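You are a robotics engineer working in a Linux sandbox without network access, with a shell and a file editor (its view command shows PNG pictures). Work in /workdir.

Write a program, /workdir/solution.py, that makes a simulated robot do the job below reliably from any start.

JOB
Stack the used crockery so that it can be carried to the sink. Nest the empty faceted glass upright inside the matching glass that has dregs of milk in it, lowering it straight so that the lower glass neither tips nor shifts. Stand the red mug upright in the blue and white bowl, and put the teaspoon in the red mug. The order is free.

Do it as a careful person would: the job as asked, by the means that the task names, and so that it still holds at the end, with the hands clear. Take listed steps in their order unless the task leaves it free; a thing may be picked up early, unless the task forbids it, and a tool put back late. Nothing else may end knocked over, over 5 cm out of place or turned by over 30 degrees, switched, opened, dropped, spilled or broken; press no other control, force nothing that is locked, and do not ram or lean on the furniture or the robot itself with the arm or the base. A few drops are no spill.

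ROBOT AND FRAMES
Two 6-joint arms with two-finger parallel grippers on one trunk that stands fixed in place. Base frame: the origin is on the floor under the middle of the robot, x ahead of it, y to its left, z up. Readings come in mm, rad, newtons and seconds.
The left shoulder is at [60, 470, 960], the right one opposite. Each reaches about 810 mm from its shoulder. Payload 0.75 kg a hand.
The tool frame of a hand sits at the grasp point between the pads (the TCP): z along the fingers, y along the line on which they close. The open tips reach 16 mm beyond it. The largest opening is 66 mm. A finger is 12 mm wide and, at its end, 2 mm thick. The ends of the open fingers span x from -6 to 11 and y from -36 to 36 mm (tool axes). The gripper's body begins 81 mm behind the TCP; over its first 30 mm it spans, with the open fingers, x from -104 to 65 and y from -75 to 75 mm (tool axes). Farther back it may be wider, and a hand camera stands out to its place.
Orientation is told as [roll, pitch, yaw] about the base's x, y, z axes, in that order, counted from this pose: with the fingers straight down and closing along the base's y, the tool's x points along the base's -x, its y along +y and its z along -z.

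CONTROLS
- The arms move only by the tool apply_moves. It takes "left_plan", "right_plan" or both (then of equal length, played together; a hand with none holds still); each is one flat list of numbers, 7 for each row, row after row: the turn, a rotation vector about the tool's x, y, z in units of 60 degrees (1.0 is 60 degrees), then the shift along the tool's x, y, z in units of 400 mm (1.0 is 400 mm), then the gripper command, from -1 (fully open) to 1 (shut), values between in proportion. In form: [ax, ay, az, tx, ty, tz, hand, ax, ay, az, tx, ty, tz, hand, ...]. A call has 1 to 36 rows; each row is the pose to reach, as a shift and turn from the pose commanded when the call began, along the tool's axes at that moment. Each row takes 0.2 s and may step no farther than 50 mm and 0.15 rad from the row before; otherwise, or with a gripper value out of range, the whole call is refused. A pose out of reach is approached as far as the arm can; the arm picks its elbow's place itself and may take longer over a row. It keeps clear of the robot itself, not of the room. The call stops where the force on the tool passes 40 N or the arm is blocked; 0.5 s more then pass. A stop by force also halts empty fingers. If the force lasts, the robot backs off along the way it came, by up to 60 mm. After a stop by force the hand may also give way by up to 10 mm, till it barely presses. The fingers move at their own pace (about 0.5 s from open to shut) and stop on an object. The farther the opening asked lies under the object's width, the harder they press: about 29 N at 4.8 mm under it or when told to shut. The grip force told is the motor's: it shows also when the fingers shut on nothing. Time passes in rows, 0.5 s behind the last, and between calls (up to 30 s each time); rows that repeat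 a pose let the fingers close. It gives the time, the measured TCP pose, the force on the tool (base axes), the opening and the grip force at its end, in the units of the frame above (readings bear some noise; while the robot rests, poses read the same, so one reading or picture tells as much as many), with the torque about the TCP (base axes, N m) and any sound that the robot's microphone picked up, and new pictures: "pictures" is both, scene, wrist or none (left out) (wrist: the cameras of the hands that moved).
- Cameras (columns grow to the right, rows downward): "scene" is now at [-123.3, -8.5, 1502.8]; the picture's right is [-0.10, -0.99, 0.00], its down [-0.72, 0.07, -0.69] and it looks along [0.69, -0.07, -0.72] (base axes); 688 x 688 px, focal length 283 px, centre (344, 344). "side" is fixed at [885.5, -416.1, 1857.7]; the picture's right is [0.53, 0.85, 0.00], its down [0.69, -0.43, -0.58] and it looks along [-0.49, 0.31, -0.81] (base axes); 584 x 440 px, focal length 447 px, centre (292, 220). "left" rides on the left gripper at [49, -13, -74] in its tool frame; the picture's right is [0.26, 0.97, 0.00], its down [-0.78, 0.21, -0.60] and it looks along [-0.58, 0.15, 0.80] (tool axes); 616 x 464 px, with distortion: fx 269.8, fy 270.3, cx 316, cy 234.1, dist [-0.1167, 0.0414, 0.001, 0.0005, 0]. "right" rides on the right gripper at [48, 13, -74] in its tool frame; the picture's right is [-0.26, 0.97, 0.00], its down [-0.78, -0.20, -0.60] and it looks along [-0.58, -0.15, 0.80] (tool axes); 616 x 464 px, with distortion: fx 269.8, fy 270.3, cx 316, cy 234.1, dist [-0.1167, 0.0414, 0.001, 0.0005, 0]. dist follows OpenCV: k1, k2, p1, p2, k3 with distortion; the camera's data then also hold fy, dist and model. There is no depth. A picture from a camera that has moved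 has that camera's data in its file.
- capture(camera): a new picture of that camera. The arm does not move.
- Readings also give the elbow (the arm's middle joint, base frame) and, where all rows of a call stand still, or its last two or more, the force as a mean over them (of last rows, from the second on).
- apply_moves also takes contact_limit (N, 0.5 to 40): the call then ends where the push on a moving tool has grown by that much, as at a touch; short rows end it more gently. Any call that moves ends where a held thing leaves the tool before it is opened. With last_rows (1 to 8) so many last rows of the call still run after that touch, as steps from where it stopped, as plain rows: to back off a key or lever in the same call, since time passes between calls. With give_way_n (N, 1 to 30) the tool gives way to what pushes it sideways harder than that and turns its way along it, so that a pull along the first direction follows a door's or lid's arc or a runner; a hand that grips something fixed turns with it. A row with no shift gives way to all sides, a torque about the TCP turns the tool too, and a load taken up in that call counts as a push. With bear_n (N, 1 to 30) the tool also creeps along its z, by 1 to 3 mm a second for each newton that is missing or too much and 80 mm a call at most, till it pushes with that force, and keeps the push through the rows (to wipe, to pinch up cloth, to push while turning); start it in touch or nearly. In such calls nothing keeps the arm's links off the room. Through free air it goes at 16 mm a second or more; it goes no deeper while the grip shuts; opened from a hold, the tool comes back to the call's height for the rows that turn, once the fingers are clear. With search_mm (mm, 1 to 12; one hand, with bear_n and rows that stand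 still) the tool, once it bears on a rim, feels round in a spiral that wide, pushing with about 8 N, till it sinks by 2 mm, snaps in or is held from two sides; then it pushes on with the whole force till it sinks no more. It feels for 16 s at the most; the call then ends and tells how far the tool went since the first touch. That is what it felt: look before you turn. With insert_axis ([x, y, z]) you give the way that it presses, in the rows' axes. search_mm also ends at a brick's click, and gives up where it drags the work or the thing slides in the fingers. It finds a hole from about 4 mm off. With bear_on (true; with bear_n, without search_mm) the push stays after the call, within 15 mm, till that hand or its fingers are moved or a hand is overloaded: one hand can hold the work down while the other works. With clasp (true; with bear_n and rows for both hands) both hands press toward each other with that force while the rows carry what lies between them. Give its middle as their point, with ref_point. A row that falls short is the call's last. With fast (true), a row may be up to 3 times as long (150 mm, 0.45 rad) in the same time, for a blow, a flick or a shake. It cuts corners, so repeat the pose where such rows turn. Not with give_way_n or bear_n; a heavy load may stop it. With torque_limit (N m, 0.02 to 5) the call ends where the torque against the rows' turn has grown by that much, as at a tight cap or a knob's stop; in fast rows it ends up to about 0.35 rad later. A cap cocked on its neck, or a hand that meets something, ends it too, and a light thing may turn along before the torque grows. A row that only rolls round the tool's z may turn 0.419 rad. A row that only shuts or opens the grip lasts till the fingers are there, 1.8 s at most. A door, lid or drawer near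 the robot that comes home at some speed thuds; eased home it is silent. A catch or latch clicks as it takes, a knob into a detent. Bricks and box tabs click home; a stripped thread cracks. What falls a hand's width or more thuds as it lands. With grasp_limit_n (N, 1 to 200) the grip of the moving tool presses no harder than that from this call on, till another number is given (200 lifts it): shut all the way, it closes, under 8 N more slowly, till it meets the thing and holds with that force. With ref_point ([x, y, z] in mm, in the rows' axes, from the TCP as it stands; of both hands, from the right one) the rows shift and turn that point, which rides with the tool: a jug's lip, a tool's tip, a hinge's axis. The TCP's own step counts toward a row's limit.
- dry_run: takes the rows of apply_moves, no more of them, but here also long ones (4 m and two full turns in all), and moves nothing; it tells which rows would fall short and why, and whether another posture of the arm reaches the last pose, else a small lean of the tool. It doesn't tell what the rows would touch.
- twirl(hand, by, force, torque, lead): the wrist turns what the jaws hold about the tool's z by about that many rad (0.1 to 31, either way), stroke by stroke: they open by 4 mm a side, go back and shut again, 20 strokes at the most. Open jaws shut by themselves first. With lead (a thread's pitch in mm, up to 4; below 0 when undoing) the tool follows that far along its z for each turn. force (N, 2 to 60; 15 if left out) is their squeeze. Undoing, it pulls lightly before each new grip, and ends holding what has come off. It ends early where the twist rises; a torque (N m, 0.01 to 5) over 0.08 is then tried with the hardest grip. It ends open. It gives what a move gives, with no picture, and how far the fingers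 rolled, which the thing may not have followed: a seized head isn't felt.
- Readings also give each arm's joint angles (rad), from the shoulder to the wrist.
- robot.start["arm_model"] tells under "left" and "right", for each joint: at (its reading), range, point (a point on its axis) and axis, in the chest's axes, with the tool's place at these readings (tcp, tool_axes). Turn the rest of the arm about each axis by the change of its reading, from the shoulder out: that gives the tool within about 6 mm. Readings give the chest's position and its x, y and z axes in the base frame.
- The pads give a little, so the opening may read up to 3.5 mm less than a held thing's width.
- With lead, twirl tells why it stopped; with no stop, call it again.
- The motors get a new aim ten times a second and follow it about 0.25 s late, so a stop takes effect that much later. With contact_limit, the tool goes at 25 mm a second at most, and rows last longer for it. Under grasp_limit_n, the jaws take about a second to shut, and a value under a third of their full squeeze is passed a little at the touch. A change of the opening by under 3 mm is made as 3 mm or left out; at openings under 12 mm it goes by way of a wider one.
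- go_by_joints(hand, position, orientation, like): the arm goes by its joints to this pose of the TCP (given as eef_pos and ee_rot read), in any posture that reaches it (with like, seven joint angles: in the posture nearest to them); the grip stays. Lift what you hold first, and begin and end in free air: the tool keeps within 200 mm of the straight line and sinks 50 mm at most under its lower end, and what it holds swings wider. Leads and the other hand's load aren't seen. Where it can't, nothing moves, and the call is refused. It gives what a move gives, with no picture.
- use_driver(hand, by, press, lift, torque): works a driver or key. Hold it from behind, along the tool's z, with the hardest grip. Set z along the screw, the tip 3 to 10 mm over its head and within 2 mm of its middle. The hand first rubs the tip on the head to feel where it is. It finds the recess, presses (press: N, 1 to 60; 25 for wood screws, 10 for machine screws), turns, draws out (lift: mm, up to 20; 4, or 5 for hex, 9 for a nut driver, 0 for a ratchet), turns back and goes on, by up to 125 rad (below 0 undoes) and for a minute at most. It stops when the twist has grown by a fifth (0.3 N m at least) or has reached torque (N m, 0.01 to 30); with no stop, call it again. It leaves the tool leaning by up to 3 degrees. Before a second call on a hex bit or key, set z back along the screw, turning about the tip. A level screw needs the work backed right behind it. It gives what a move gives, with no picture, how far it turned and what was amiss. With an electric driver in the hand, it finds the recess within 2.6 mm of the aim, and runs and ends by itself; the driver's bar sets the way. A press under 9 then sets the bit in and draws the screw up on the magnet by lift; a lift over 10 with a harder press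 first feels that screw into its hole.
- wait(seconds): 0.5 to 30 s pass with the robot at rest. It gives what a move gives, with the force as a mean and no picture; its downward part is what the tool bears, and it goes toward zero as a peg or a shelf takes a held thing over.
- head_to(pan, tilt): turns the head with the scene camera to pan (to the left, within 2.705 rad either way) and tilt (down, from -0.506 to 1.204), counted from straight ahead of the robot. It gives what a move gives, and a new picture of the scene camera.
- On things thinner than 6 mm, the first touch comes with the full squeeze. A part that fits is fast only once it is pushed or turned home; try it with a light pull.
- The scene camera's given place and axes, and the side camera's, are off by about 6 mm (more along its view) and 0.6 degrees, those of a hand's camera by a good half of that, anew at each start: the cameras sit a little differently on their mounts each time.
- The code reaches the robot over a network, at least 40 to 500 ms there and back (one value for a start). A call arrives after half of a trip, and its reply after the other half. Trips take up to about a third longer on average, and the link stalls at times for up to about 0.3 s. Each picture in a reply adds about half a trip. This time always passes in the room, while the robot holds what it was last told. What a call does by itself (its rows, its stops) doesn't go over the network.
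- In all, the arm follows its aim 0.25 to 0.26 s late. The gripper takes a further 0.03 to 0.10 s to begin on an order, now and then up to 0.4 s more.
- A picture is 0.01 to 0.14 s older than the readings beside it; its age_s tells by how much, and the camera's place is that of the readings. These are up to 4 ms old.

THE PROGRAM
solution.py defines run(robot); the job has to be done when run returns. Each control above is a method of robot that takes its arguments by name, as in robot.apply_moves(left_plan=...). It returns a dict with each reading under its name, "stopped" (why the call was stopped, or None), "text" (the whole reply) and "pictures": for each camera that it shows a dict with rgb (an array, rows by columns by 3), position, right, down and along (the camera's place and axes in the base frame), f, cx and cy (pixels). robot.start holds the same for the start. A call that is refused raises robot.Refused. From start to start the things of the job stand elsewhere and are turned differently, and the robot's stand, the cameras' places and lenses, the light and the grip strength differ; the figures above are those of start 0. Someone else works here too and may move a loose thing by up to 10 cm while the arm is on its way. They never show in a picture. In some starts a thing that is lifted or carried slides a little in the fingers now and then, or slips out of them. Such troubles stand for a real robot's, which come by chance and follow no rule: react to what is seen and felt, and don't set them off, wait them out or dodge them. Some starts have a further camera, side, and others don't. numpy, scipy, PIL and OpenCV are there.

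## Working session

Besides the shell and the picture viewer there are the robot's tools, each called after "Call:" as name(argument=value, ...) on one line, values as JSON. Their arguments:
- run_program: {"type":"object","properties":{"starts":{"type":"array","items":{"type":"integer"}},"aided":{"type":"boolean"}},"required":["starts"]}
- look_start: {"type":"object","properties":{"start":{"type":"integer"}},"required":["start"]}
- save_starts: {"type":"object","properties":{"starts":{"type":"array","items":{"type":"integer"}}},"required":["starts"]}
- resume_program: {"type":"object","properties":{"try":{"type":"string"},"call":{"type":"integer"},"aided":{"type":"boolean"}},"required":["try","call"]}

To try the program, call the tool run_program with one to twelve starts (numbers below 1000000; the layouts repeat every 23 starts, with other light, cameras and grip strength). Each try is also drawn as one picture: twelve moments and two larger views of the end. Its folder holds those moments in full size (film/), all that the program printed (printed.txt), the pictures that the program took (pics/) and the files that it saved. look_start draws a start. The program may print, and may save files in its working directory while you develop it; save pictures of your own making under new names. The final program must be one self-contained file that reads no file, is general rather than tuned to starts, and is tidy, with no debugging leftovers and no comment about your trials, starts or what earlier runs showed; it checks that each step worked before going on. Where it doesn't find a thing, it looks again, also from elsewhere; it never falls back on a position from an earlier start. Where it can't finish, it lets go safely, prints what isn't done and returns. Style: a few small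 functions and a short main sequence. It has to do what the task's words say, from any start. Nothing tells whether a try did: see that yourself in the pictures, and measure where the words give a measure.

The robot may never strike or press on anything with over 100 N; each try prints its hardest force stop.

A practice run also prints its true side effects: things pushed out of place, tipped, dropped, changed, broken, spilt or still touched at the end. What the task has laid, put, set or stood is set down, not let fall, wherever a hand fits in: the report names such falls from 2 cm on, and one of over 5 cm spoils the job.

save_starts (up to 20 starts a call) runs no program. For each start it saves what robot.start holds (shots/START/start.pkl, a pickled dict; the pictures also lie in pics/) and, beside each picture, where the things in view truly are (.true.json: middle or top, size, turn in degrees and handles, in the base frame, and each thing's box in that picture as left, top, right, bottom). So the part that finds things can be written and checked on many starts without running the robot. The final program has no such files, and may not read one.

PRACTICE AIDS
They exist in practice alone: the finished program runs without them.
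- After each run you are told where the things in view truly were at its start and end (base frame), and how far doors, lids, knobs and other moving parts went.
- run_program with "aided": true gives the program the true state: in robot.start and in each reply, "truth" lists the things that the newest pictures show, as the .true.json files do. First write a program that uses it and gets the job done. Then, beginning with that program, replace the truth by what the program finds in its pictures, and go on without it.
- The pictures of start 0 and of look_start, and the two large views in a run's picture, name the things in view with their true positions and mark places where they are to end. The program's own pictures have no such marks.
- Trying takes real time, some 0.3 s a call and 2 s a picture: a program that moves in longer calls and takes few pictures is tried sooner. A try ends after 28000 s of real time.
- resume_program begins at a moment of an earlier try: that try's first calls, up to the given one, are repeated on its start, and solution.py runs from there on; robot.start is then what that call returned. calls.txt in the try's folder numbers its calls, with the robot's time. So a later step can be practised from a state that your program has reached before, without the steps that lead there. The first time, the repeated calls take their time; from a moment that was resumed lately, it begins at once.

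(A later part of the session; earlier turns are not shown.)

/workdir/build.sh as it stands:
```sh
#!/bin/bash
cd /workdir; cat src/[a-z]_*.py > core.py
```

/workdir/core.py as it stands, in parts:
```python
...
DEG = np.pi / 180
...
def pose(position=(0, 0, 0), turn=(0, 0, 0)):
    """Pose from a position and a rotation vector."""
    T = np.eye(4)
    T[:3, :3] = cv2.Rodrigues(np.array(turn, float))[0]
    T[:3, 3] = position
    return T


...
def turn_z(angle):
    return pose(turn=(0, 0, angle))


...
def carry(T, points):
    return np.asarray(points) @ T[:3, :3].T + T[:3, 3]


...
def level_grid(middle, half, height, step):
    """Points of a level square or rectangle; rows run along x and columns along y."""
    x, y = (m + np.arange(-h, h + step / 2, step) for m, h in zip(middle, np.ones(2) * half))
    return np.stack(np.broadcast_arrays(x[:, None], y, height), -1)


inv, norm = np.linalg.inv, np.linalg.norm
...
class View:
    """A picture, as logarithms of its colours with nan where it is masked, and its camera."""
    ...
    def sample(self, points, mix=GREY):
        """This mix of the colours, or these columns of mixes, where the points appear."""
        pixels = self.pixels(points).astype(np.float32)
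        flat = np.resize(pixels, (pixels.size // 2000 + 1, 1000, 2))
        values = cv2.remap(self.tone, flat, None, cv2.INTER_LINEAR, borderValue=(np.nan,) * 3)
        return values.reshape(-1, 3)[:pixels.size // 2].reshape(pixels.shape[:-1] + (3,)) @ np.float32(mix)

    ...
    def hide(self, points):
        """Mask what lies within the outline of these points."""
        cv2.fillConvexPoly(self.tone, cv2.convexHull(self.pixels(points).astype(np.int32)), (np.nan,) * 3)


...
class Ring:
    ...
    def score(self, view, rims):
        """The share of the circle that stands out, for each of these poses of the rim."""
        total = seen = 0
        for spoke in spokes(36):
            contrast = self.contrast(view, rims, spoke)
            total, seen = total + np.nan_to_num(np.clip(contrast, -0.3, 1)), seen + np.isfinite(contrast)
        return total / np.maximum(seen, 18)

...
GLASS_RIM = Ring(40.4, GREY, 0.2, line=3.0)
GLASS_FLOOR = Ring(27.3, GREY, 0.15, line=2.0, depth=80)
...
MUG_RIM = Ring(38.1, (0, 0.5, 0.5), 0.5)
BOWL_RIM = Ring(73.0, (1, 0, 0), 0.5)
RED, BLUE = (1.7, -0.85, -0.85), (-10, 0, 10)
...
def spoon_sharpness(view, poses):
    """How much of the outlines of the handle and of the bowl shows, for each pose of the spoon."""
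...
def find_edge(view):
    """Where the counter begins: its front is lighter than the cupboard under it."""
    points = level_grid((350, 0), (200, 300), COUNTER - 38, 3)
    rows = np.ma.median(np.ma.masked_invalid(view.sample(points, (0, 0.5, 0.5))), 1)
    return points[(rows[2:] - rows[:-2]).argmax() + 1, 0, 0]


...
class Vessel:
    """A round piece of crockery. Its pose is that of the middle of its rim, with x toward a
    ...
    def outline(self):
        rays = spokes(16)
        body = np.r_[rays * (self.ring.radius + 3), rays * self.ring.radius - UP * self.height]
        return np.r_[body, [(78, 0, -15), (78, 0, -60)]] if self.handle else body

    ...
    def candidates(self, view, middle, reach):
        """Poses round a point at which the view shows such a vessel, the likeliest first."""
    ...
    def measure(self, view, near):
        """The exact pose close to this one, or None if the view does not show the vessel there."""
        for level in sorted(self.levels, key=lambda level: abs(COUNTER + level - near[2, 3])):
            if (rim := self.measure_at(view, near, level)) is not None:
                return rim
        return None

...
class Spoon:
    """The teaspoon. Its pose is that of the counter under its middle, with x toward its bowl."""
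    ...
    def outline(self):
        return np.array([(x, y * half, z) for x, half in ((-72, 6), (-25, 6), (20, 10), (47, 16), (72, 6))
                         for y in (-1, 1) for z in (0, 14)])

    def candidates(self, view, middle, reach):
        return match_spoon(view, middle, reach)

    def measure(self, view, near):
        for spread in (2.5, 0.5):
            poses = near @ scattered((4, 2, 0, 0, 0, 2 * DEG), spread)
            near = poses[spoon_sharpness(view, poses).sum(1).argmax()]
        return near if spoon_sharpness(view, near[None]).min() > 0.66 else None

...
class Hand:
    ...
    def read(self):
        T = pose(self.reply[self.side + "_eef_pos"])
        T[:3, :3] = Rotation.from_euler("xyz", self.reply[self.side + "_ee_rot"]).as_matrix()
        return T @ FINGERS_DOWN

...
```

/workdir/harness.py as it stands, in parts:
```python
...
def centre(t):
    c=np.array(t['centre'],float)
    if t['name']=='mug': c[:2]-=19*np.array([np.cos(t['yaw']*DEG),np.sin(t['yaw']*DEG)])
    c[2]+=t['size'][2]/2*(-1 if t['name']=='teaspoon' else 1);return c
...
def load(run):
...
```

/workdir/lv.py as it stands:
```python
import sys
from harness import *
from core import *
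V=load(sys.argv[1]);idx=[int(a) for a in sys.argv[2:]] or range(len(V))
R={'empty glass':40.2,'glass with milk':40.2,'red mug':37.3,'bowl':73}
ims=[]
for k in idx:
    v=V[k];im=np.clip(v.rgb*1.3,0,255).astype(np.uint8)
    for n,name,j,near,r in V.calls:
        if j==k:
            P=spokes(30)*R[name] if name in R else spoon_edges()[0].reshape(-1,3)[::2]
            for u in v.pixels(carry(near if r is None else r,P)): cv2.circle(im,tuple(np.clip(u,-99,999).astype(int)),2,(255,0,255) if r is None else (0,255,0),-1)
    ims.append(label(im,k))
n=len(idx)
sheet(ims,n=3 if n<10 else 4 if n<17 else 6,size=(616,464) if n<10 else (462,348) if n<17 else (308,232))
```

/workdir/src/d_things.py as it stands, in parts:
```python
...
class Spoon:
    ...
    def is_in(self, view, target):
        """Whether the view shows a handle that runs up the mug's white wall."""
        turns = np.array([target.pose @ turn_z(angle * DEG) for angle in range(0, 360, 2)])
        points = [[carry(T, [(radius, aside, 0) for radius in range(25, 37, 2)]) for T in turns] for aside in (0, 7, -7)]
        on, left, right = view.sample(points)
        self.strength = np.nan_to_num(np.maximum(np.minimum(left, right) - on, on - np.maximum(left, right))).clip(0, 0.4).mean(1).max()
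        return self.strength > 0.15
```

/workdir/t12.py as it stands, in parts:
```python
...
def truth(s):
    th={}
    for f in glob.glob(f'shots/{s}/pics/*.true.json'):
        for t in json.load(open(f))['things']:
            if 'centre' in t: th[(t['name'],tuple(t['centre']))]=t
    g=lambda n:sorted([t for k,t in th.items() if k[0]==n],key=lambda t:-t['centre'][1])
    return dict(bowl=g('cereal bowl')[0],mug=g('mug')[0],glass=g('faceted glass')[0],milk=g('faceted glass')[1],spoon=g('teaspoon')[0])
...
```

View /workdir/v/a.png

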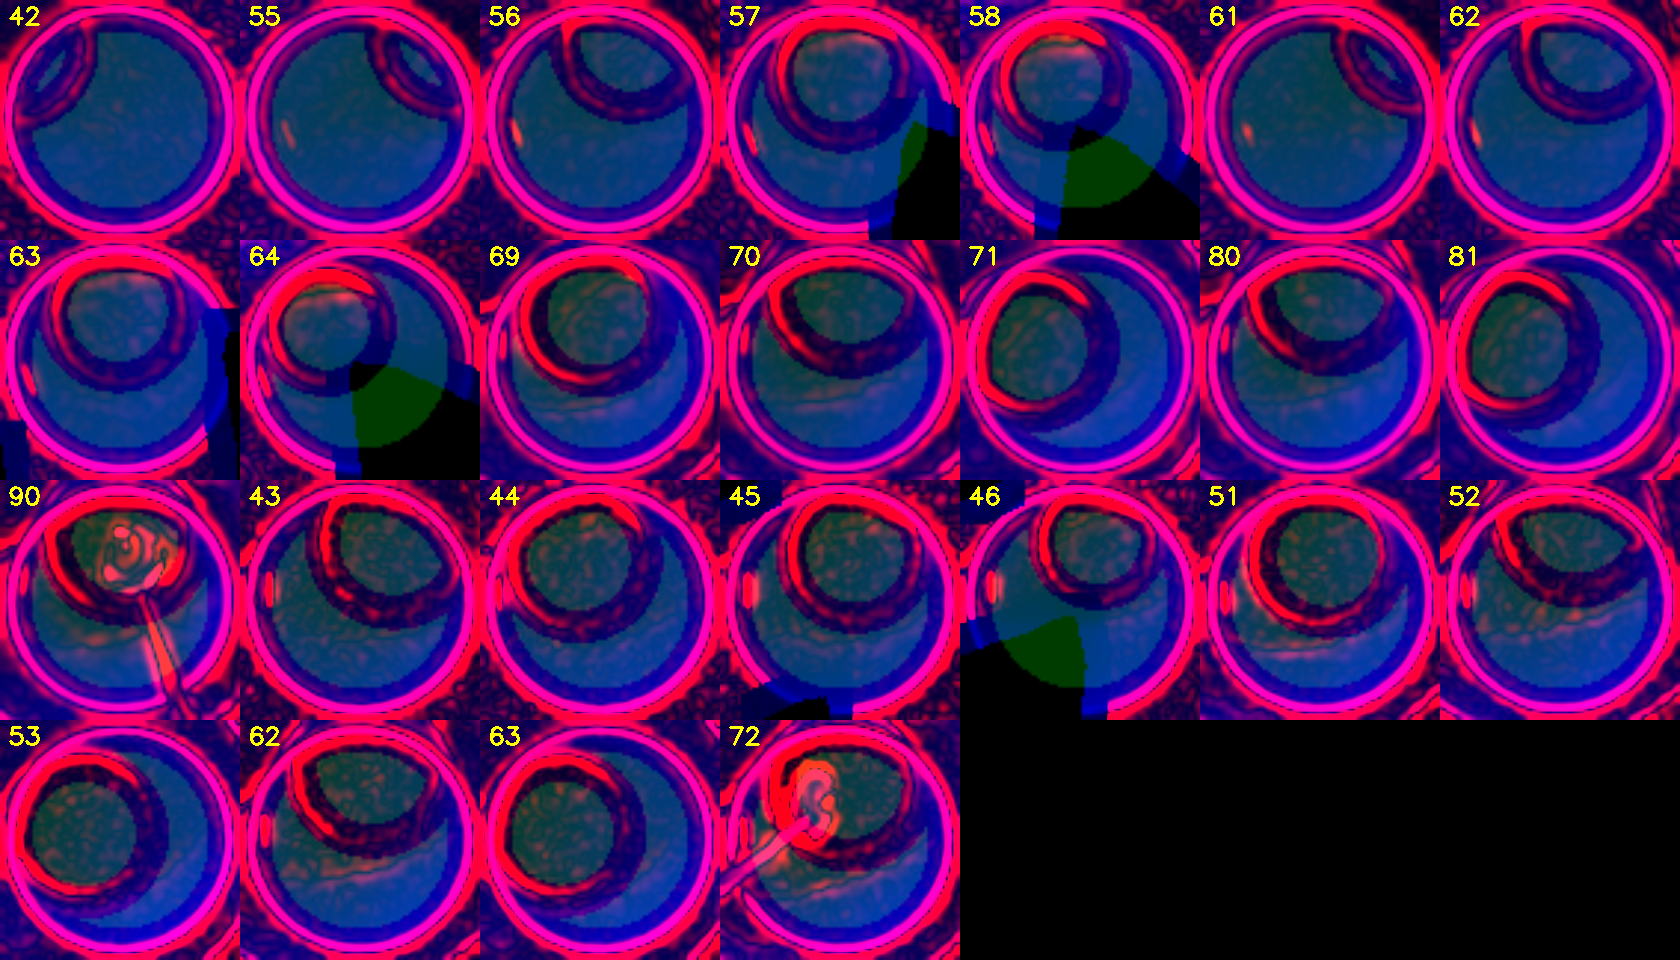

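```bash
cd /workdir && python - <<'EOF'
import re
p='src/d_things.py';s=open(p).read()
a=s.index('        """Whether the view shows a handle that runs up')
s=s[:a]+'''        """Whether the view shows sharp edges in the mug's mouth, besides the edge of its floor."""
        mouth, eye = level_grid((0, 0), 40, 0, 1.0), carry(inv(target.pose), view.camera[:3, 3])
        floor = eye + (mouth - eye) * (1 + 88 / eye[2])
        grey = view.sample(carry(target.pose, mouth))
        sharp = abs(cv2.GaussianBlur(grey, (0, 0), 1) - cv2.GaussianBlur(grey, (0, 0), 2)) > 0.045
        self.strength = sharp[(norm(mouth, axis=-1) < 30) & (abs(norm(floor[..., :2], axis=-1) - 33) > 9)].mean()
        return self.strength > 0.07
'''
open(p,'w').write(s)
EOF
./build.sh; python t25.py 010_start4 010_start1 2>&1 | grep -E "spoon" | cut -c1-200
```

```text
010_start4 42 mug [-0.3  0.2  0.5] spoon in False 0.0 [0]
010_start4 55 mug [1.6 0.9 0.5] spoon in False 0.0 [0]
010_start4 56 mug [ 2.8 -0.6  0.5] spoon in False 0.01 [0]
010_start4 57 mug [ 2.9 -0.2  0.5] spoon in False 0.01 [0]
010_start4 58 mug [ 3.6 -0.8  0.5] spoon in False 0.02 [0]
010_start4 61 mug [ 2.9 -0.4  0.5] spoon in False 0.0 [0]
010_start4 62 mug [ 2.9 -0.6  0.5] spoon in False 0.01 [0]
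010_start4 63 mug [ 3.8 -0.4  0.5] spoon in False 0.01 [0]
010_start4 64 mug [ 2.8 -0.4  0.5] spoon in False 0.02 [0]
010_start4 69 mug [-1.5  1.2  1. ] spoon in False 0.01 [0]
010_start4 70 mug [-2.6  1.4  3. ] spoon in False 0.0 [0]
010_start4 71 mug [-1.2  1.6  0.6] spoon in False 0.0 [0]
010_start4 72 spoon  | [0.4 1.4] 1 [98.4 78.9] | [ 92.1 -15.8] 154 X | [-57.2  -3. ] 9 X 0.6
010_start4 73 spoon  | [-0.1  2.1] 1 [88.  84.7] | [ 66.5 -36.5] -146 X | [  7.2 -83.9] -141 X 0.5
010_start4 74 spoon  | [1.5 2. ] 1 [88.2 78.7] | [-56.2 -57.5] 104 X | [  8.4 -53.3] 9 X 0.5
010_start4 75 spoon  | [-2.6  0.9] 0 [94.5 70.4] | [ 98.2 -25.5] 14 X | [-97.2  -0.2] 109 X 0.5
010_start4 80 mug [-3.4  1.9  5.1] spoon in False 0.0 [0]
010_start4 81 mug [-2.   1.8  0.7] spoon in False 0.0 [0]
010_start4 82 spoon  | [0.2 2.8] 0 [97.9 83.6] | [95.9  9.2] -169 X | [-45.3 -68.3] -39 X 0.5
010_start4 83 spoon  | [-1.3  2.4] 1 [91.3 81.7] | [ 28.1 -64. ] -154 X | [95.9  7.7] -174 X 0.5
010_start4 84 spoon  | [0.5 2.5] 1 [100.   73.4] | [102.    3.3] -179 X | [-76.6   6.2] -69 X 0.5
010_start4 85 spoon  | [-1.8  2.1] 1 [99.4 71.1] | [-91.4  -9.1] -69 X | [111.    1.9] -174 X 0.5
010_start4 90 mug [-2.3  2.7  2.8] spoon in True 0.18 [68]
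010_start1 43 mug [-0.1  0.   0.5] spoon in False 0.01 [0]
010_start1 44 mug [-0.2  0.2  0.5] spoon in False 0.0 [0]
010_start1 45 mug [-0.5  0.   0.5] spoon in False 0.02 [0]
010_start1 46 mug [-0.8  0.5  0.5] spoon in False 0.01 [0]
010_start1 51 mug [-2.6 -1.6  0.8] spoon in False 0.03 [0]
010_start1 52 mug [-3.4 -0.6  2.1] spoon in False 0.01 [0]
010_start1 53 mug [-3.1 -1.1  0.2] spoon in False 0.0 [0]
010_start1 54 spoon  | [-1.5 -0.6] 0 [98.7 98.5] | [ 70.3 -10.7] 35 [71.5 70.6] | [-116.3  -61.4] 179 X 0.6
010_start1 55 spoon  | [-1.9 -0.1] 0 [100. 100.] | [ 65.5 -26.1] -111 X | [-120.6  -91.8] -126 X 0.5
010_start1 56 spoon  | [-0.6  0.4] -0 [91.7 93.4] | [85.1 26.7] -144 [70.9 66.9] | [-77.6 -37.7] 49 X 0.6
010_start1 57 spoon  | [-0.2 -0. ] 0 [96.  87.7] | [ -31.4 -116.1] 104 X | [87.3  9. ] -166 X 0.5
010_start1 62 mug [-3.   0.2  2.4] spoon in False 0.01 [0]
010_start1 63 mug [-3.   0.3  0.5] spoon in False 0.0 [0]
010_start1 64 spoon  | [-1.5  0.9] 2 [98.8 94.7] | [141.5  32.5] -79 X | [ 64.2 187.3] 171 X 0.6
010_start1 65 spoon  | [-0.5  1. ] 1 [100.   91.5] | [ 68.4 184. ] -16 [85.5 77.2] | [103.2 -11.5] 166 X 0.5
010_start1 66 spoon  | [-0.5  0.9] 1 [99.6 93.1] | [129.  29.] -79 [71.  77.8] | [ 96.  -14.1] 156 X 0.5
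010_start1 67 spoon  | [0.6 1.4] 1 [100.   80.9] | [135.8  36.1] -89 X | [85.7 14.7] -164 X 0.6
010_start1 72 mug [-2.7  0.2  1.8] spoon in True 0.17 [75]
```

```bash
cd /workdir && cat > t13.py <<'EOF'
from harness import *
from core import *
from t12 import truth
import time,core
K=dict(bowl=Vessel("bowl", (BOWL_RIM,), (68,), tint=BLUE),mug=Vessel("red mug", (MUG_RIM,), (95, 109), tint=RED, handle=True),milk=Vessel("glass with milk", (GLASS_RIM,), (90,), milk=True),glass=Vessel("empty glass", (GLASS_RIM, GLASS_FLOOR), (90, 117)),spoon=Spoon())
_p=core.peaks;S=[]
def pk(score,poses,apart,count=12):
    tops = score >= cv2.dilate(score, np.ones((2 * apart + 1,) * 2));S[:]=np.sort(score[tops])[::-1][:3];return _p(score,poses,apart,count)
core.peaks=pk
for s in range(int(sys.argv[1]),int(sys.argv[2])):
    d=pickle.load(open(f'shots/{s}/start.pkl','rb'));v=View(d['pictures']['scene']);T=truth(s);t0=time.time()
    edge=find_edge(v);out=[]
    for n,k in K.items():
        if n=='spoon':
            for o in K.values():
                if o is not k and o.pose is not None: v.hide(carry(o.pose,o.outline()*1.2))
        c=k.candidates(v,np.array([edge+160,0,920+k.height]),(150,600))[:3];k.pose=c[0] if c else None
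        rank=[i for i,r in enumerate(c) if norm(r[:2,3]-centre(T[n])[:2])<45]
        out.append(f'{n} {rank[:1]}')
    print(s,edge,' | '.join(out),np.round(S),[(int(r[0,3]-edge),int(r[1,3])) for r in c],round(time.time()-t0,1))
EOF
(python t13.py 0 20 > v/o1.txt & python t13.py 20 40 > v/o2.txt; wait); cat v/o1.txt v/o2.txt; python lv.py 010_start1 54 65 66
```

```text
0 387.0 bowl [0] | mug [0] | milk [0] | glass [0] | spoon [0] [345. 294. 274.] [(36, 32), (209, 58), (305, 173)] 4.8
1 237.0 bowl [0] | mug [0] | milk [0] | glass [0] | spoon [0] [477. 326. 228.] [(44, 192), (295, 127), (311, 561)] 4.7
2 378.0 bowl [0] | mug [0] | milk [0] | glass [0] | spoon [1] [450. 382. 358.] [(291, 66), (25, -59), (302, 210)] 5.7
3 321.0 bowl [0] | mug [0] | milk [0] | glass [0] | spoon [0] [494. 343. 233.] [(42, 220), (306, 308), (280, 600)] 4.9
4 282.0 bowl [0] | mug [0] | milk [0] | glass [0] | spoon [0] [412. 410. 313.] [(15, 126), (309, 264), (303, 126)] 6.8
5 390.0 bowl [0] | mug [0] | milk [0] | glass [0] | spoon [0] [322. 275. 274.] [(27, 91), (311, 274), (178, 47)] 4.9
6 321.0 bowl [0] | mug [0] | milk [0] | glass [0] | spoon [1] [417. 391. 361.] [(305, 207), (48, 75), (183, 37)] 6.5
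7 387.0 bowl [0] | mug [0] | milk [0] | glass [1] | spoon [0] [417. 416. 345.] [(58, -102), (309, 156), (203, 42)] 4.7
8 288.0 bowl [0] | mug [0] | milk [0] | glass [1] | spoon [0] [383. 311. 288.] [(8, 63), (309, 175), (144, -96)] 5.6
9 327.0 bowl [0] | mug [0] | milk [0] | glass [0] | spoon [0] [526. 342. 268.] [(34, 93), (304, 285), (265, 534)] 7.4
10 279.0 bowl [0] | mug [0] | milk [0] | glass [0] | spoon [0] [477. 468. 230.] [(29, 108), (307, 272), (256, 572)] 4.9
11 336.0 bowl [0] | mug [0] | milk [0] | glass [0] | spoon [0] [480. 453. 374.] [(45, 4), (310, 220), (291, 45)] 6.6
12 327.0 bowl [0] | mug [0] | milk [0] | glass [0] | spoon [0] [481. 301. 293.] [(42, 117), (193, 21), (265, 548)] 5.1
13 327.0 bowl [0] | mug [0] | milk [0] | glass [0] | spoon [0] [467. 388. 307.] [(40, 88), (307, 275), (247, 579)] 5.7
14 330.0 bowl [0] | mug [0] | milk [0] | glass [0] | spoon [0] [369. 359. 252.] [(17, 134), (178, 189), (268, 200)] 4.7
15 387.0 bowl [0] | mug [0] | milk [0] | glass [1] | spoon [0] [376. 289. 260.] [(53, 92), (306, 167), (235, -337)] 3.9
16 336.0 bowl [0] | mug [0] | milk [0] | glass [0] | spoon [0] [566. 406. 294.] [(26, 70), (287, 45), (253, 512)] 5.5
17 330.0 bowl [0] | mug [0] | milk [0] | glass [0] | spoon [0] [441. 364. 301.] [(31, -10), (305, 222), (238, 43)] 4.1
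18 273.0 bowl [0] | mug [0] | milk [0] | glass [0] | spoon [0] [571. 336. 258.] [(32, 109), (311, 216), (240, 43)] 5.7
19 387.0 bowl [0] | mug [0] | milk [0] | glass [0] | spoon [0] [471. 227. 203.] [(59, 164), (288, -113), (306, -175)] 5.0
20 276.0 bowl [0] | mug [0] | milk [0] | glass [0] | spoon [0] [534. 365. 332.] [(65, -6), (292, -22), (277, 400)] 6.3
21 378.0 bowl [0] | mug [0] | milk [0] | glass [0] | spoon [1] [411. 351. 298.] [(287, 90), (21, 164), (166, 98)] 6.7
22 264.0 bowl [0] | mug [0] | milk [0] | glass [0] | spoon [0] [533. 288. 269.] [(45, -115), (248, 350), (233, -71)] 6.2
23 381.0 bowl [0] | mug [0] | milk [0] | glass [0] | spoon [0] [429. 382. 332.] [(36, 22), (311, 158), (208, 43)] 4.0
24 225.0 bowl [0] | mug [0] | milk [0] | glass [0] | spoon [0] [612. 299. 243.] [(37, 214), (294, 165), (308, 587)] 5.3
25 393.0 bowl [0] | mug [0] | milk [0] | glass [0] | spoon [1] [402. 385. 329.] [(310, 218), (30, -65), (294, 41)] 5.6
26 345.0 bowl [0] | mug [0] | milk [0] | glass [0] | spoon [0] [556. 299. 238.] [(41, 217), (310, 317), (261, 600)] 5.4
27 270.0 bowl [0] | mug [0] | milk [0] | glass [0] | spoon [0] [438. 400. 335.] [(15, 123), (310, 255), (292, 113)] 5.5
28 378.0 bowl [0] | mug [0] | milk [0] | glass [0] | spoon [0] [310. 242. 231.] [(24, 88), (300, 513), (179, 49)] 3.6
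29 318.0 bowl [0] | mug [0] | milk [0] | glass [0] | spoon [2] [369. 308. 274.] [(304, 209), (166, 39), (48, 78)] 7.4
30 378.0 bowl [0] | mug [0] | milk [0] | glass [1] | spoon [2] [480. 402. 401.] [(192, -379), (305, 148), (56, -104)] 6.2
31 270.0 bowl [0] | mug [0] | milk [0] | glass [0] | spoon [1] [463. 332. 267.] [(304, 158), (9, 57), (246, 468)] 7.5
32 327.0 bowl [0] | mug [0] | milk [0] | glass [0] | spoon [0] [471. 284. 276.] [(37, 78), (312, 276), (294, 525)] 4.8
33 276.0 bowl [0] | mug [0] | milk [0] | glass [0] | spoon [0] [545. 362. 289.] [(31, 108), (310, 268), (282, 513)] 4.4
34 342.0 bowl [0] | mug [0] | milk [0] | glass [0] | spoon [0] [494. 367. 353.] [(48, 2), (310, 224), (297, 38)] 6.8
35 342.0 bowl [0] | mug [0] | milk [0] | glass [0] | spoon [0] [473. 255. 206.] [(42, 123), (195, 29), (259, 589)] 4.1
36 339.0 bowl [0] | mug [0] | milk [0] | glass [0] | spoon [0] [357. 290. 265.] [(43, 72), (288, 219), (226, 78)] 7.0
37 330.0 bowl [0] | mug [0] | milk [0] | glass [0] | spoon [1] [389. 373. 248.] [(183, 197), (18, 141), (261, 562)] 6.4
38 378.0 bowl [0] | mug [0] | milk [0] | glass [0] | spoon [0] [380. 364. 278.] [(56, 89), (301, 168), (199, 55)] 5.2
39 315.0 bowl [0] | mug [0] | milk [0] | glass [0] | spoon [0] [576. 351. 251.] [(27, 73), (284, 43), (308, 217)] 6.4
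```

View /workdir/v/a.png

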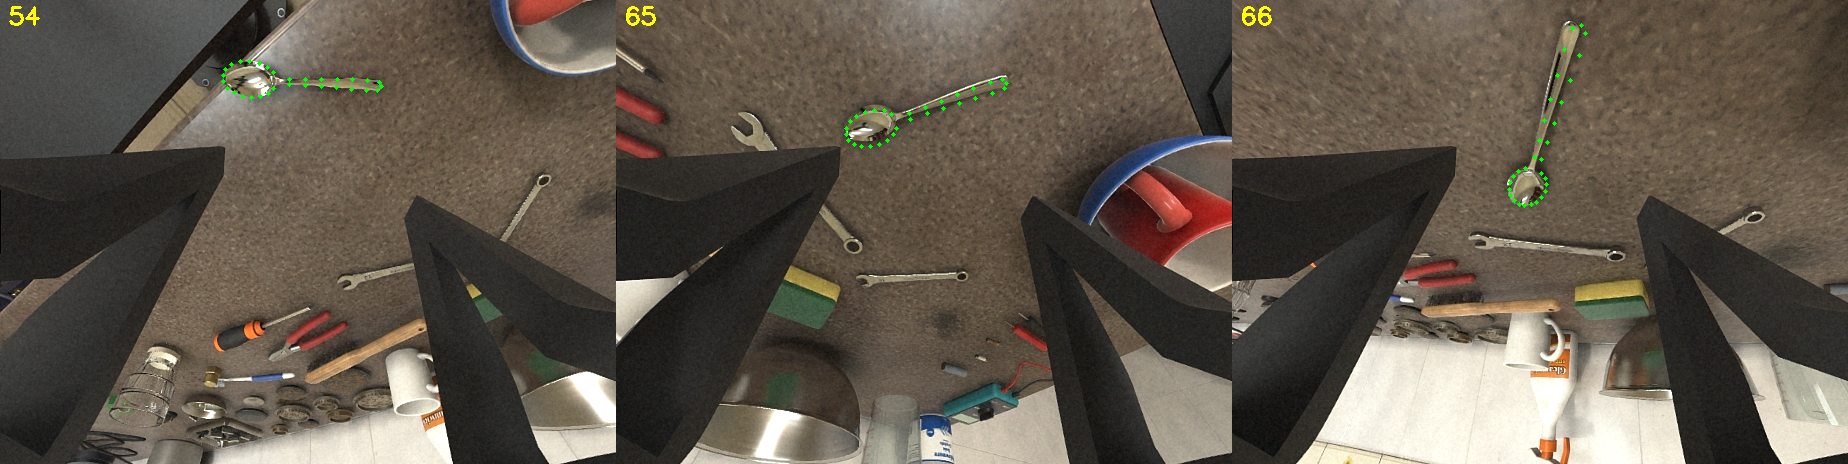

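```bash
cd /workdir && cat > t27.py <<'EOF'
from harness import *
from core import *
import core
sp=Spoon()
_p=core.peaks;S=[]
def pk(score,poses,apart,count=12):
    tops = score >= cv2.dilate(score, np.ones((2 * apart + 1,) * 2));S[:]=np.sort(score[tops])[::-1][:4]/1024;return _p(score,poses,apart,count)
core.peaks=pk
for run in sys.argv[1:]:
    V=load(run)
    for k in range(len(V)):
        v=V[k]
        if v.gap<20: continue
        for t in v.truth:
            c=centre(t);ray=carry(inv(v.tool),c)
            if norm(ray[:2])>170 or ray[2]>300: continue
            if t['name']=='teaspoon' and t['tilt']<10:
                T=pose(np.r_[t['centre'][:2],920])@turn_z(t['yaw']*DEG)
                cs=sp.candidates(v,T[:3,3]+(90,0,0),200)[:4];line=''
                for q,sc in zip(cs,S):
                    m=sp.measure(v,q);d=(q if m is None else m)[:2,3]-T[:2,3]
                    line+=f' | {d.astype(int)} {sc:.2f} {"X" if m is None else (spoon_sharpness(v,m[None])[0]*100).astype(int)}'
                print(run,k,int(norm(ray[:2])),int(ray[2]),line)
EOF
python t27.py 010_start4 010_start1 009_start4
```

```text
010_start4 42 156 289  | [-1 -6] 0.43 [90 72] | [273 -39] 0.37 X | [ 157 -103] 0.33 [66 75] | [289 133] 0.29 [89 67]
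010_start4 56 164 180  | [285   0] 0.38 X | [ 2 -1] 0.37 [76 89] | [103 130] 0.26 X | [  7 -93] 0.24 X
010_start4 57 104 179  | [1 0] 0.42 X | [-40 198] 0.25 X | [-52 -72] 0.25 X | [ 66 -75] 0.22 X
010_start4 58 124 134  | [ 3 -3] 0.51 X | [-30 199] 0.22 X | [-34 -96] 0.22 X | [ 169 -133] 0.20 [67 67]
010_start4 61 166 224  | [286   1] 0.35 X | [ 265 -124] 0.23 X | [ 102 -195] 0.20 X | [ 187 -172] 0.20 X
010_start4 62 166 180  | [2 0] 0.39 [79 88] | [286   0] 0.35 X | [ 87 166] 0.27 X | [ 267 -123] 0.23 X
010_start4 63 106 184  | [3 0] 0.35 [69 86] | [-61 181] 0.27 X | [ -55 -126] 0.16 X | [142 -57] 0.16 X
010_start4 64 133 123  | [ 2 -1] 0.46 [69 81] | [-42 112] 0.32 X | [  84 -189] 0.25 X | [  90 -135] 0.22 X
010_start4 72 1 197  | [1 0] 0.42 [98 78] | [-36 -88] 0.24 X | [ 268 -132] 0.24 X | [291 148] 0.20 X
010_start4 73 1 176  | [2 0] 0.45 [88 84] | [282   9] 0.37 [69 67] | [291 145] 0.35 X | [162 199] 0.26 X
010_start4 74 4 121  | [-57 -54] 0.39 X | [ 1 -1] 0.21 [87 79] | [ -48 -115] 0.21 X | [ -31 -172] 0.20 X
010_start4 75 23 84  | [ -36 -195] 0.33 X | [-4 27] 0.23 X | [12 96] 0.17 X | [-45  85] 0.17 X
010_start4 82 15 197  | [2 0] 0.31 [96 83] | [  4 -91] 0.23 X | [ 228 -130] 0.18 [86 79] | [-69  46] 0.17 X
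010_start4 83 22 174  | [2 1] 0.59 [91 80] | [234  60] 0.35 X | [-67 -22] 0.26 X | [288 192] 0.17 X
010_start4 84 4 122  | [2 0] 0.37 [98 74] | [ -70 -201] 0.32 X | [ -69 -138] 0.24 X | [-51  64] 0.16 X
010_start4 85 22 83  | [2 3] 0.41 [99 68] | [ -87 -196] 0.27 X | [-34  84] 0.26 X | [171  18] 0.15 X
010_start1 39 116 250  | [ 244 -139] 0.32 X | [248 -45] 0.30 [77 79] | [264 121] 0.24 [72 77] | [280  41] 0.19 [79 73]
010_start1 41 110 268  | [272 125] 0.34 [78 74] | [ -67 -134] 0.25 [93 71] | [ -51 -175] 0.24 [66 85] | [-44 -79] 0.23 [75 74]
010_start1 44 150 225  | [273 120] 0.44 [92 75] | [-60 172] 0.37 X | [142  10] 0.29 [67 87] | [ -1 166] 0.28 X
010_start1 45 163 195  | [276 117] 0.41 [78 78] | [232   0] 0.33 [71 72] | [144  -6] 0.27 X | [ 70 144] 0.22 X
010_start1 46 155 145  | [279 123] 0.44 X | [139 -27] 0.25 X | [ 69 195] 0.22 X | [232  70] 0.14 X
010_start1 54 19 200  | [0 1] 0.40 [98 97] | [-60 -82] 0.23 X | [ 241 -142] 0.19 [68 83] | [ 54 171] 0.17 X
010_start1 55 0 176  | [1 1] 0.35 [100 100] | [272 115] 0.35 [82 75] | [105 183] 0.26 X | [-61 -34] 0.22 X
010_start1 56 33 116  | [0 0] 0.33 [90 93] | [-12 -72] 0.09 X | [-45  94] 0.08 X | [-85 -58] 0.06 X
010_start1 57 41 73  | [0 0] 0.35 [96 87] | [-78 100] 0.14 X | [-97 -52] 0.07 X | [-39 -99] 0.05 X
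010_start1 64 11 200  | [136 -31] 0.30 [74 70] | [0 1] 0.30 [98 95] | [ 271 -168] 0.26 X | [ 124 -132] 0.21 X
010_start1 65 7 172  | [153 122] 0.40 [86 77] | [0 1] 0.35 [99 90] | [210  66] 0.17 X | [ 81 -63] 0.14 X
010_start1 66 10 120  | [0 1] 0.41 [99 93] | [134 -23] 0.33 [74 74] | [210  57] 0.17 X | [ 123 -142] 0.17 X
010_start1 67 25 79  | [1 0] 0.42 [100  80] | [122 -37] 0.30 [67 77] | [ 69 -61] 0.15 X | [199  51] 0.14 X
```

```bash
cd /workdir && grep -nE "HELD|let go|Trouble|PLAN" runs/010_start1/printed.txt | cut -c1-150 | tail -42
```

```text
14:PLAN t50 empty glass right tilt 10 [ 1.   0.6  0.8 -0.1  1.6 -2.7]  [-0.2 -0.1  0.8  0.4 -1.3 -0.1] [-0.4 -0.3 -3.3] 14
19:Trouble: the fingers do not get round the empty glass.
20:  let go 28.1 None
27:PLAN t99 empty glass right tilt 10 [0.9 0.4 1.1 0.1 1.5 2.2]  [-0.3  0.1  0.8  0.5 -1.3 -0.2] [-0.3  0.1 -4. ] 30
32: v18 c71 HELD empty glass: a=0.80 [ 390.   -43.8 1025.3] yaw 0 tilt 1.5 hold [ 3.9 40.5  4.3] chg [-0.5  0.3  0.8  0.9  1.3 -0.3] | err [ 4.  -1.8 
33: v19 c72 HELD empty glass: a=0.88 [ 390.2  -43.7 1025.1] yaw 1 tilt 1.5 hold [ 3.9 40.8  4.5] chg [-0.   0.3  0.2  0.1 -0.  -0.2] | err [ 4.2 -1.7 
35:Trouble: the empty glass is not between the fingers.
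36:  let go 0.0 None
43:PLAN t159 empty glass right tilt 10 [1.  0.3 1.4 0.1 1.4 2.3]  [-0.4 -0.   0.5  0.7 -1.  -0.1] [-0.1  0.2 -1.2] 48
48: v26 c104 HELD empty glass: a=0.88 [ 339.6  -63.1 1027.1] yaw 2 tilt 1.6 hold [ 4.1 40.5 -1.4] chg [-1.   0.3 -1.2  0.7  1.6 -1.2] | err [ 4.6 -2.1
49: v27 c105 HELD empty glass: a=0.90 [ 339.9  -63.1 1026.8] yaw 3 tilt 1.7 hold [ 4.  40.8 -1.2] chg [-0.1  0.3  0.2  0.3  0.  -1.1] | err [ 4.9 -2.1
50: v28 c108 HELD empty glass: a=0.94 [ 520.4 -397.4 1118.4] yaw -45 tilt 1.7 hold [ 4.5 40.8  0.2] chg [ 0.5 -0.   1.4  0.5  0.6 -0.7] | err [ 2.4 -3
52: v29 c110 HELD empty glass: a=0.90 [ 466.6 -303.5 1120.6] yaw -46 tilt 0.3 hold [ 4.4 41.   0.5] chg [-0.2  0.2  0.3 -0.1 -0.1  0.5] | err [ 2.6 -2
55:  let go 3.7 [ 466.8 -302.5 1038.9] yaw -45 tilt 0.9
66:PLAN t301 red mug left tilt 0 [-0.6  0.2  1.5  0.1  1.5 -0.8]  [ 1.2 -0.2  0.5 -2.3  0.2 -1.3] [-0.7  0.1 -0.5] 23
71: v47 c182 HELD red mug: a=0.97 [ 411.5  227.5 1023.9] yaw -94 tilt 1.1 hold [  3.9 -36.9  -0.8] chg [ 0.4  0.4  0.4 -0.6 -0.5  2.2] | err [-1.5 -1.
72: v48 c183 HELD red mug: a=0.97 [ 411.6  227.5 1023.8] yaw -94 tilt 1.2 hold [  3.8 -36.9  -0.6] chg [-0.  -0.1  0.2 -0.1 -0.3 -0.2] | err [-1.4 -1.
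73: v49 c186 HELD red mug: a=1.00 [ 302.   322.9 1107.8] yaw -90 tilt 0.7 hold [  4.  -37.   -0.5] chg [ 0.1 -0.   0.  -0.3  0.6 -0. ] | err [-1.6 -2.
75: v50 c188 HELD red mug: a=1.00 [ 302.4  404.4 1101.2] yaw -90 tilt 0.7 hold [  3.9 -36.9  -0.7] chg [-0.1  0.1 -0.2 -0.1  0.4 -0. ] | err [-2.3 -2.
78:  let go 3.7 [ 301.7  403.8 1027.9] yaw -90 tilt 0.3
87:PLAN t385 teaspoon left tilt -10 [-0.7  0.   2.  -0.2  1.1  1.7]  [ 1.2 -0.2  0.3 -2.3  0.3 -1.3] [-1.  -0.1  0.3] 44
92: v58 c233 HELD teaspoon: a=0.50 [273.4 205.9 932.6] yaw -123 tilt 0.1 hold [-43.7   0.   24.8] chg [ 0.  0.  0.  0. -0.  0.] | err [ 6.4  8.9 -0.4]
93: v59 c234 HELD teaspoon: a=0.50 [273.4 205.9 932.6] yaw -123 tilt 0.1 hold [-43.7   0.   24.8] chg [ 0.  0.  0.  0. -0.  0.] | err [ 6.4  8.9 -0.4]
94: v60 c238 HELD teaspoon: a=0.50 [ 371.5  344.9 1123.8] yaw 91 tilt 68.2 hold [-43.7   0.   24.8] chg [ 0.  0.  0.  0. -0.  0.] | err [-2.5 -5.1 16.
96: v61 c240 HELD teaspoon: a=0.87 [ 301.1  385.9 1100.8] yaw 91 tilt 67.9 hold [-43.7   0.   24.8] chg [ 0.  0.  0.  0. -0.  0.] | err [-1.9 -2.1 17.
99:Trouble: the teaspoon does not come to rest where it should.
102:  let go 8.5 [377.3 200.3 920.3] yaw -30 tilt 0.3
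109:PLAN t500 teaspoon left tilt -20 [-0.8 -0.   2.1  0.2  0.7 -0.3]  [ 1.2 -0.2  0.2 -2.3  0.4 -1.3] [-0.9  0.   0.7] 59
114: v68 c291 HELD teaspoon: a=0.65 [391.2 197.3 931.4] yaw -31 tilt 0.7 hold [-41.1   0.   33.8] chg [ 0.  0.  0.  0. -0.  0.] | err [ 3.2  0.3 -0.6]
115: v69 c292 HELD teaspoon: a=0.65 [391.2 197.3 931.4] yaw -31 tilt 0.7 hold [-41.1   0.   33.8] chg [ 0.  0.  0.  0. -0.  0.] | err [ 3.2  0.3 -0.6]
116: v70 c295 HELD teaspoon: a=0.65 [ 301.7  305.3 1121.9] yaw 92 tilt 67.7 hold [-41.1   0.   33.8] chg [ 0.  0.  0.  0. -0.  0.] | err [-1.3 -2.7  1
118: v71 c297 HELD teaspoon: a=0.97 [ 306.5  383.  1115.8] yaw 105 tilt 68.2 hold [-41.1   0.   33.8] chg [ 0.  0.  0.  0. -0.  0.] | err [-2.5  2.   
121:  let go 8.1 [ 306.6  383.2 1003.4] yaw 106 tilt 68.1
```

```bash
cd /workdir && python lv.py 010_start1 28 29 30 49 50 51 70 71 72
```

```text
(no output)
```

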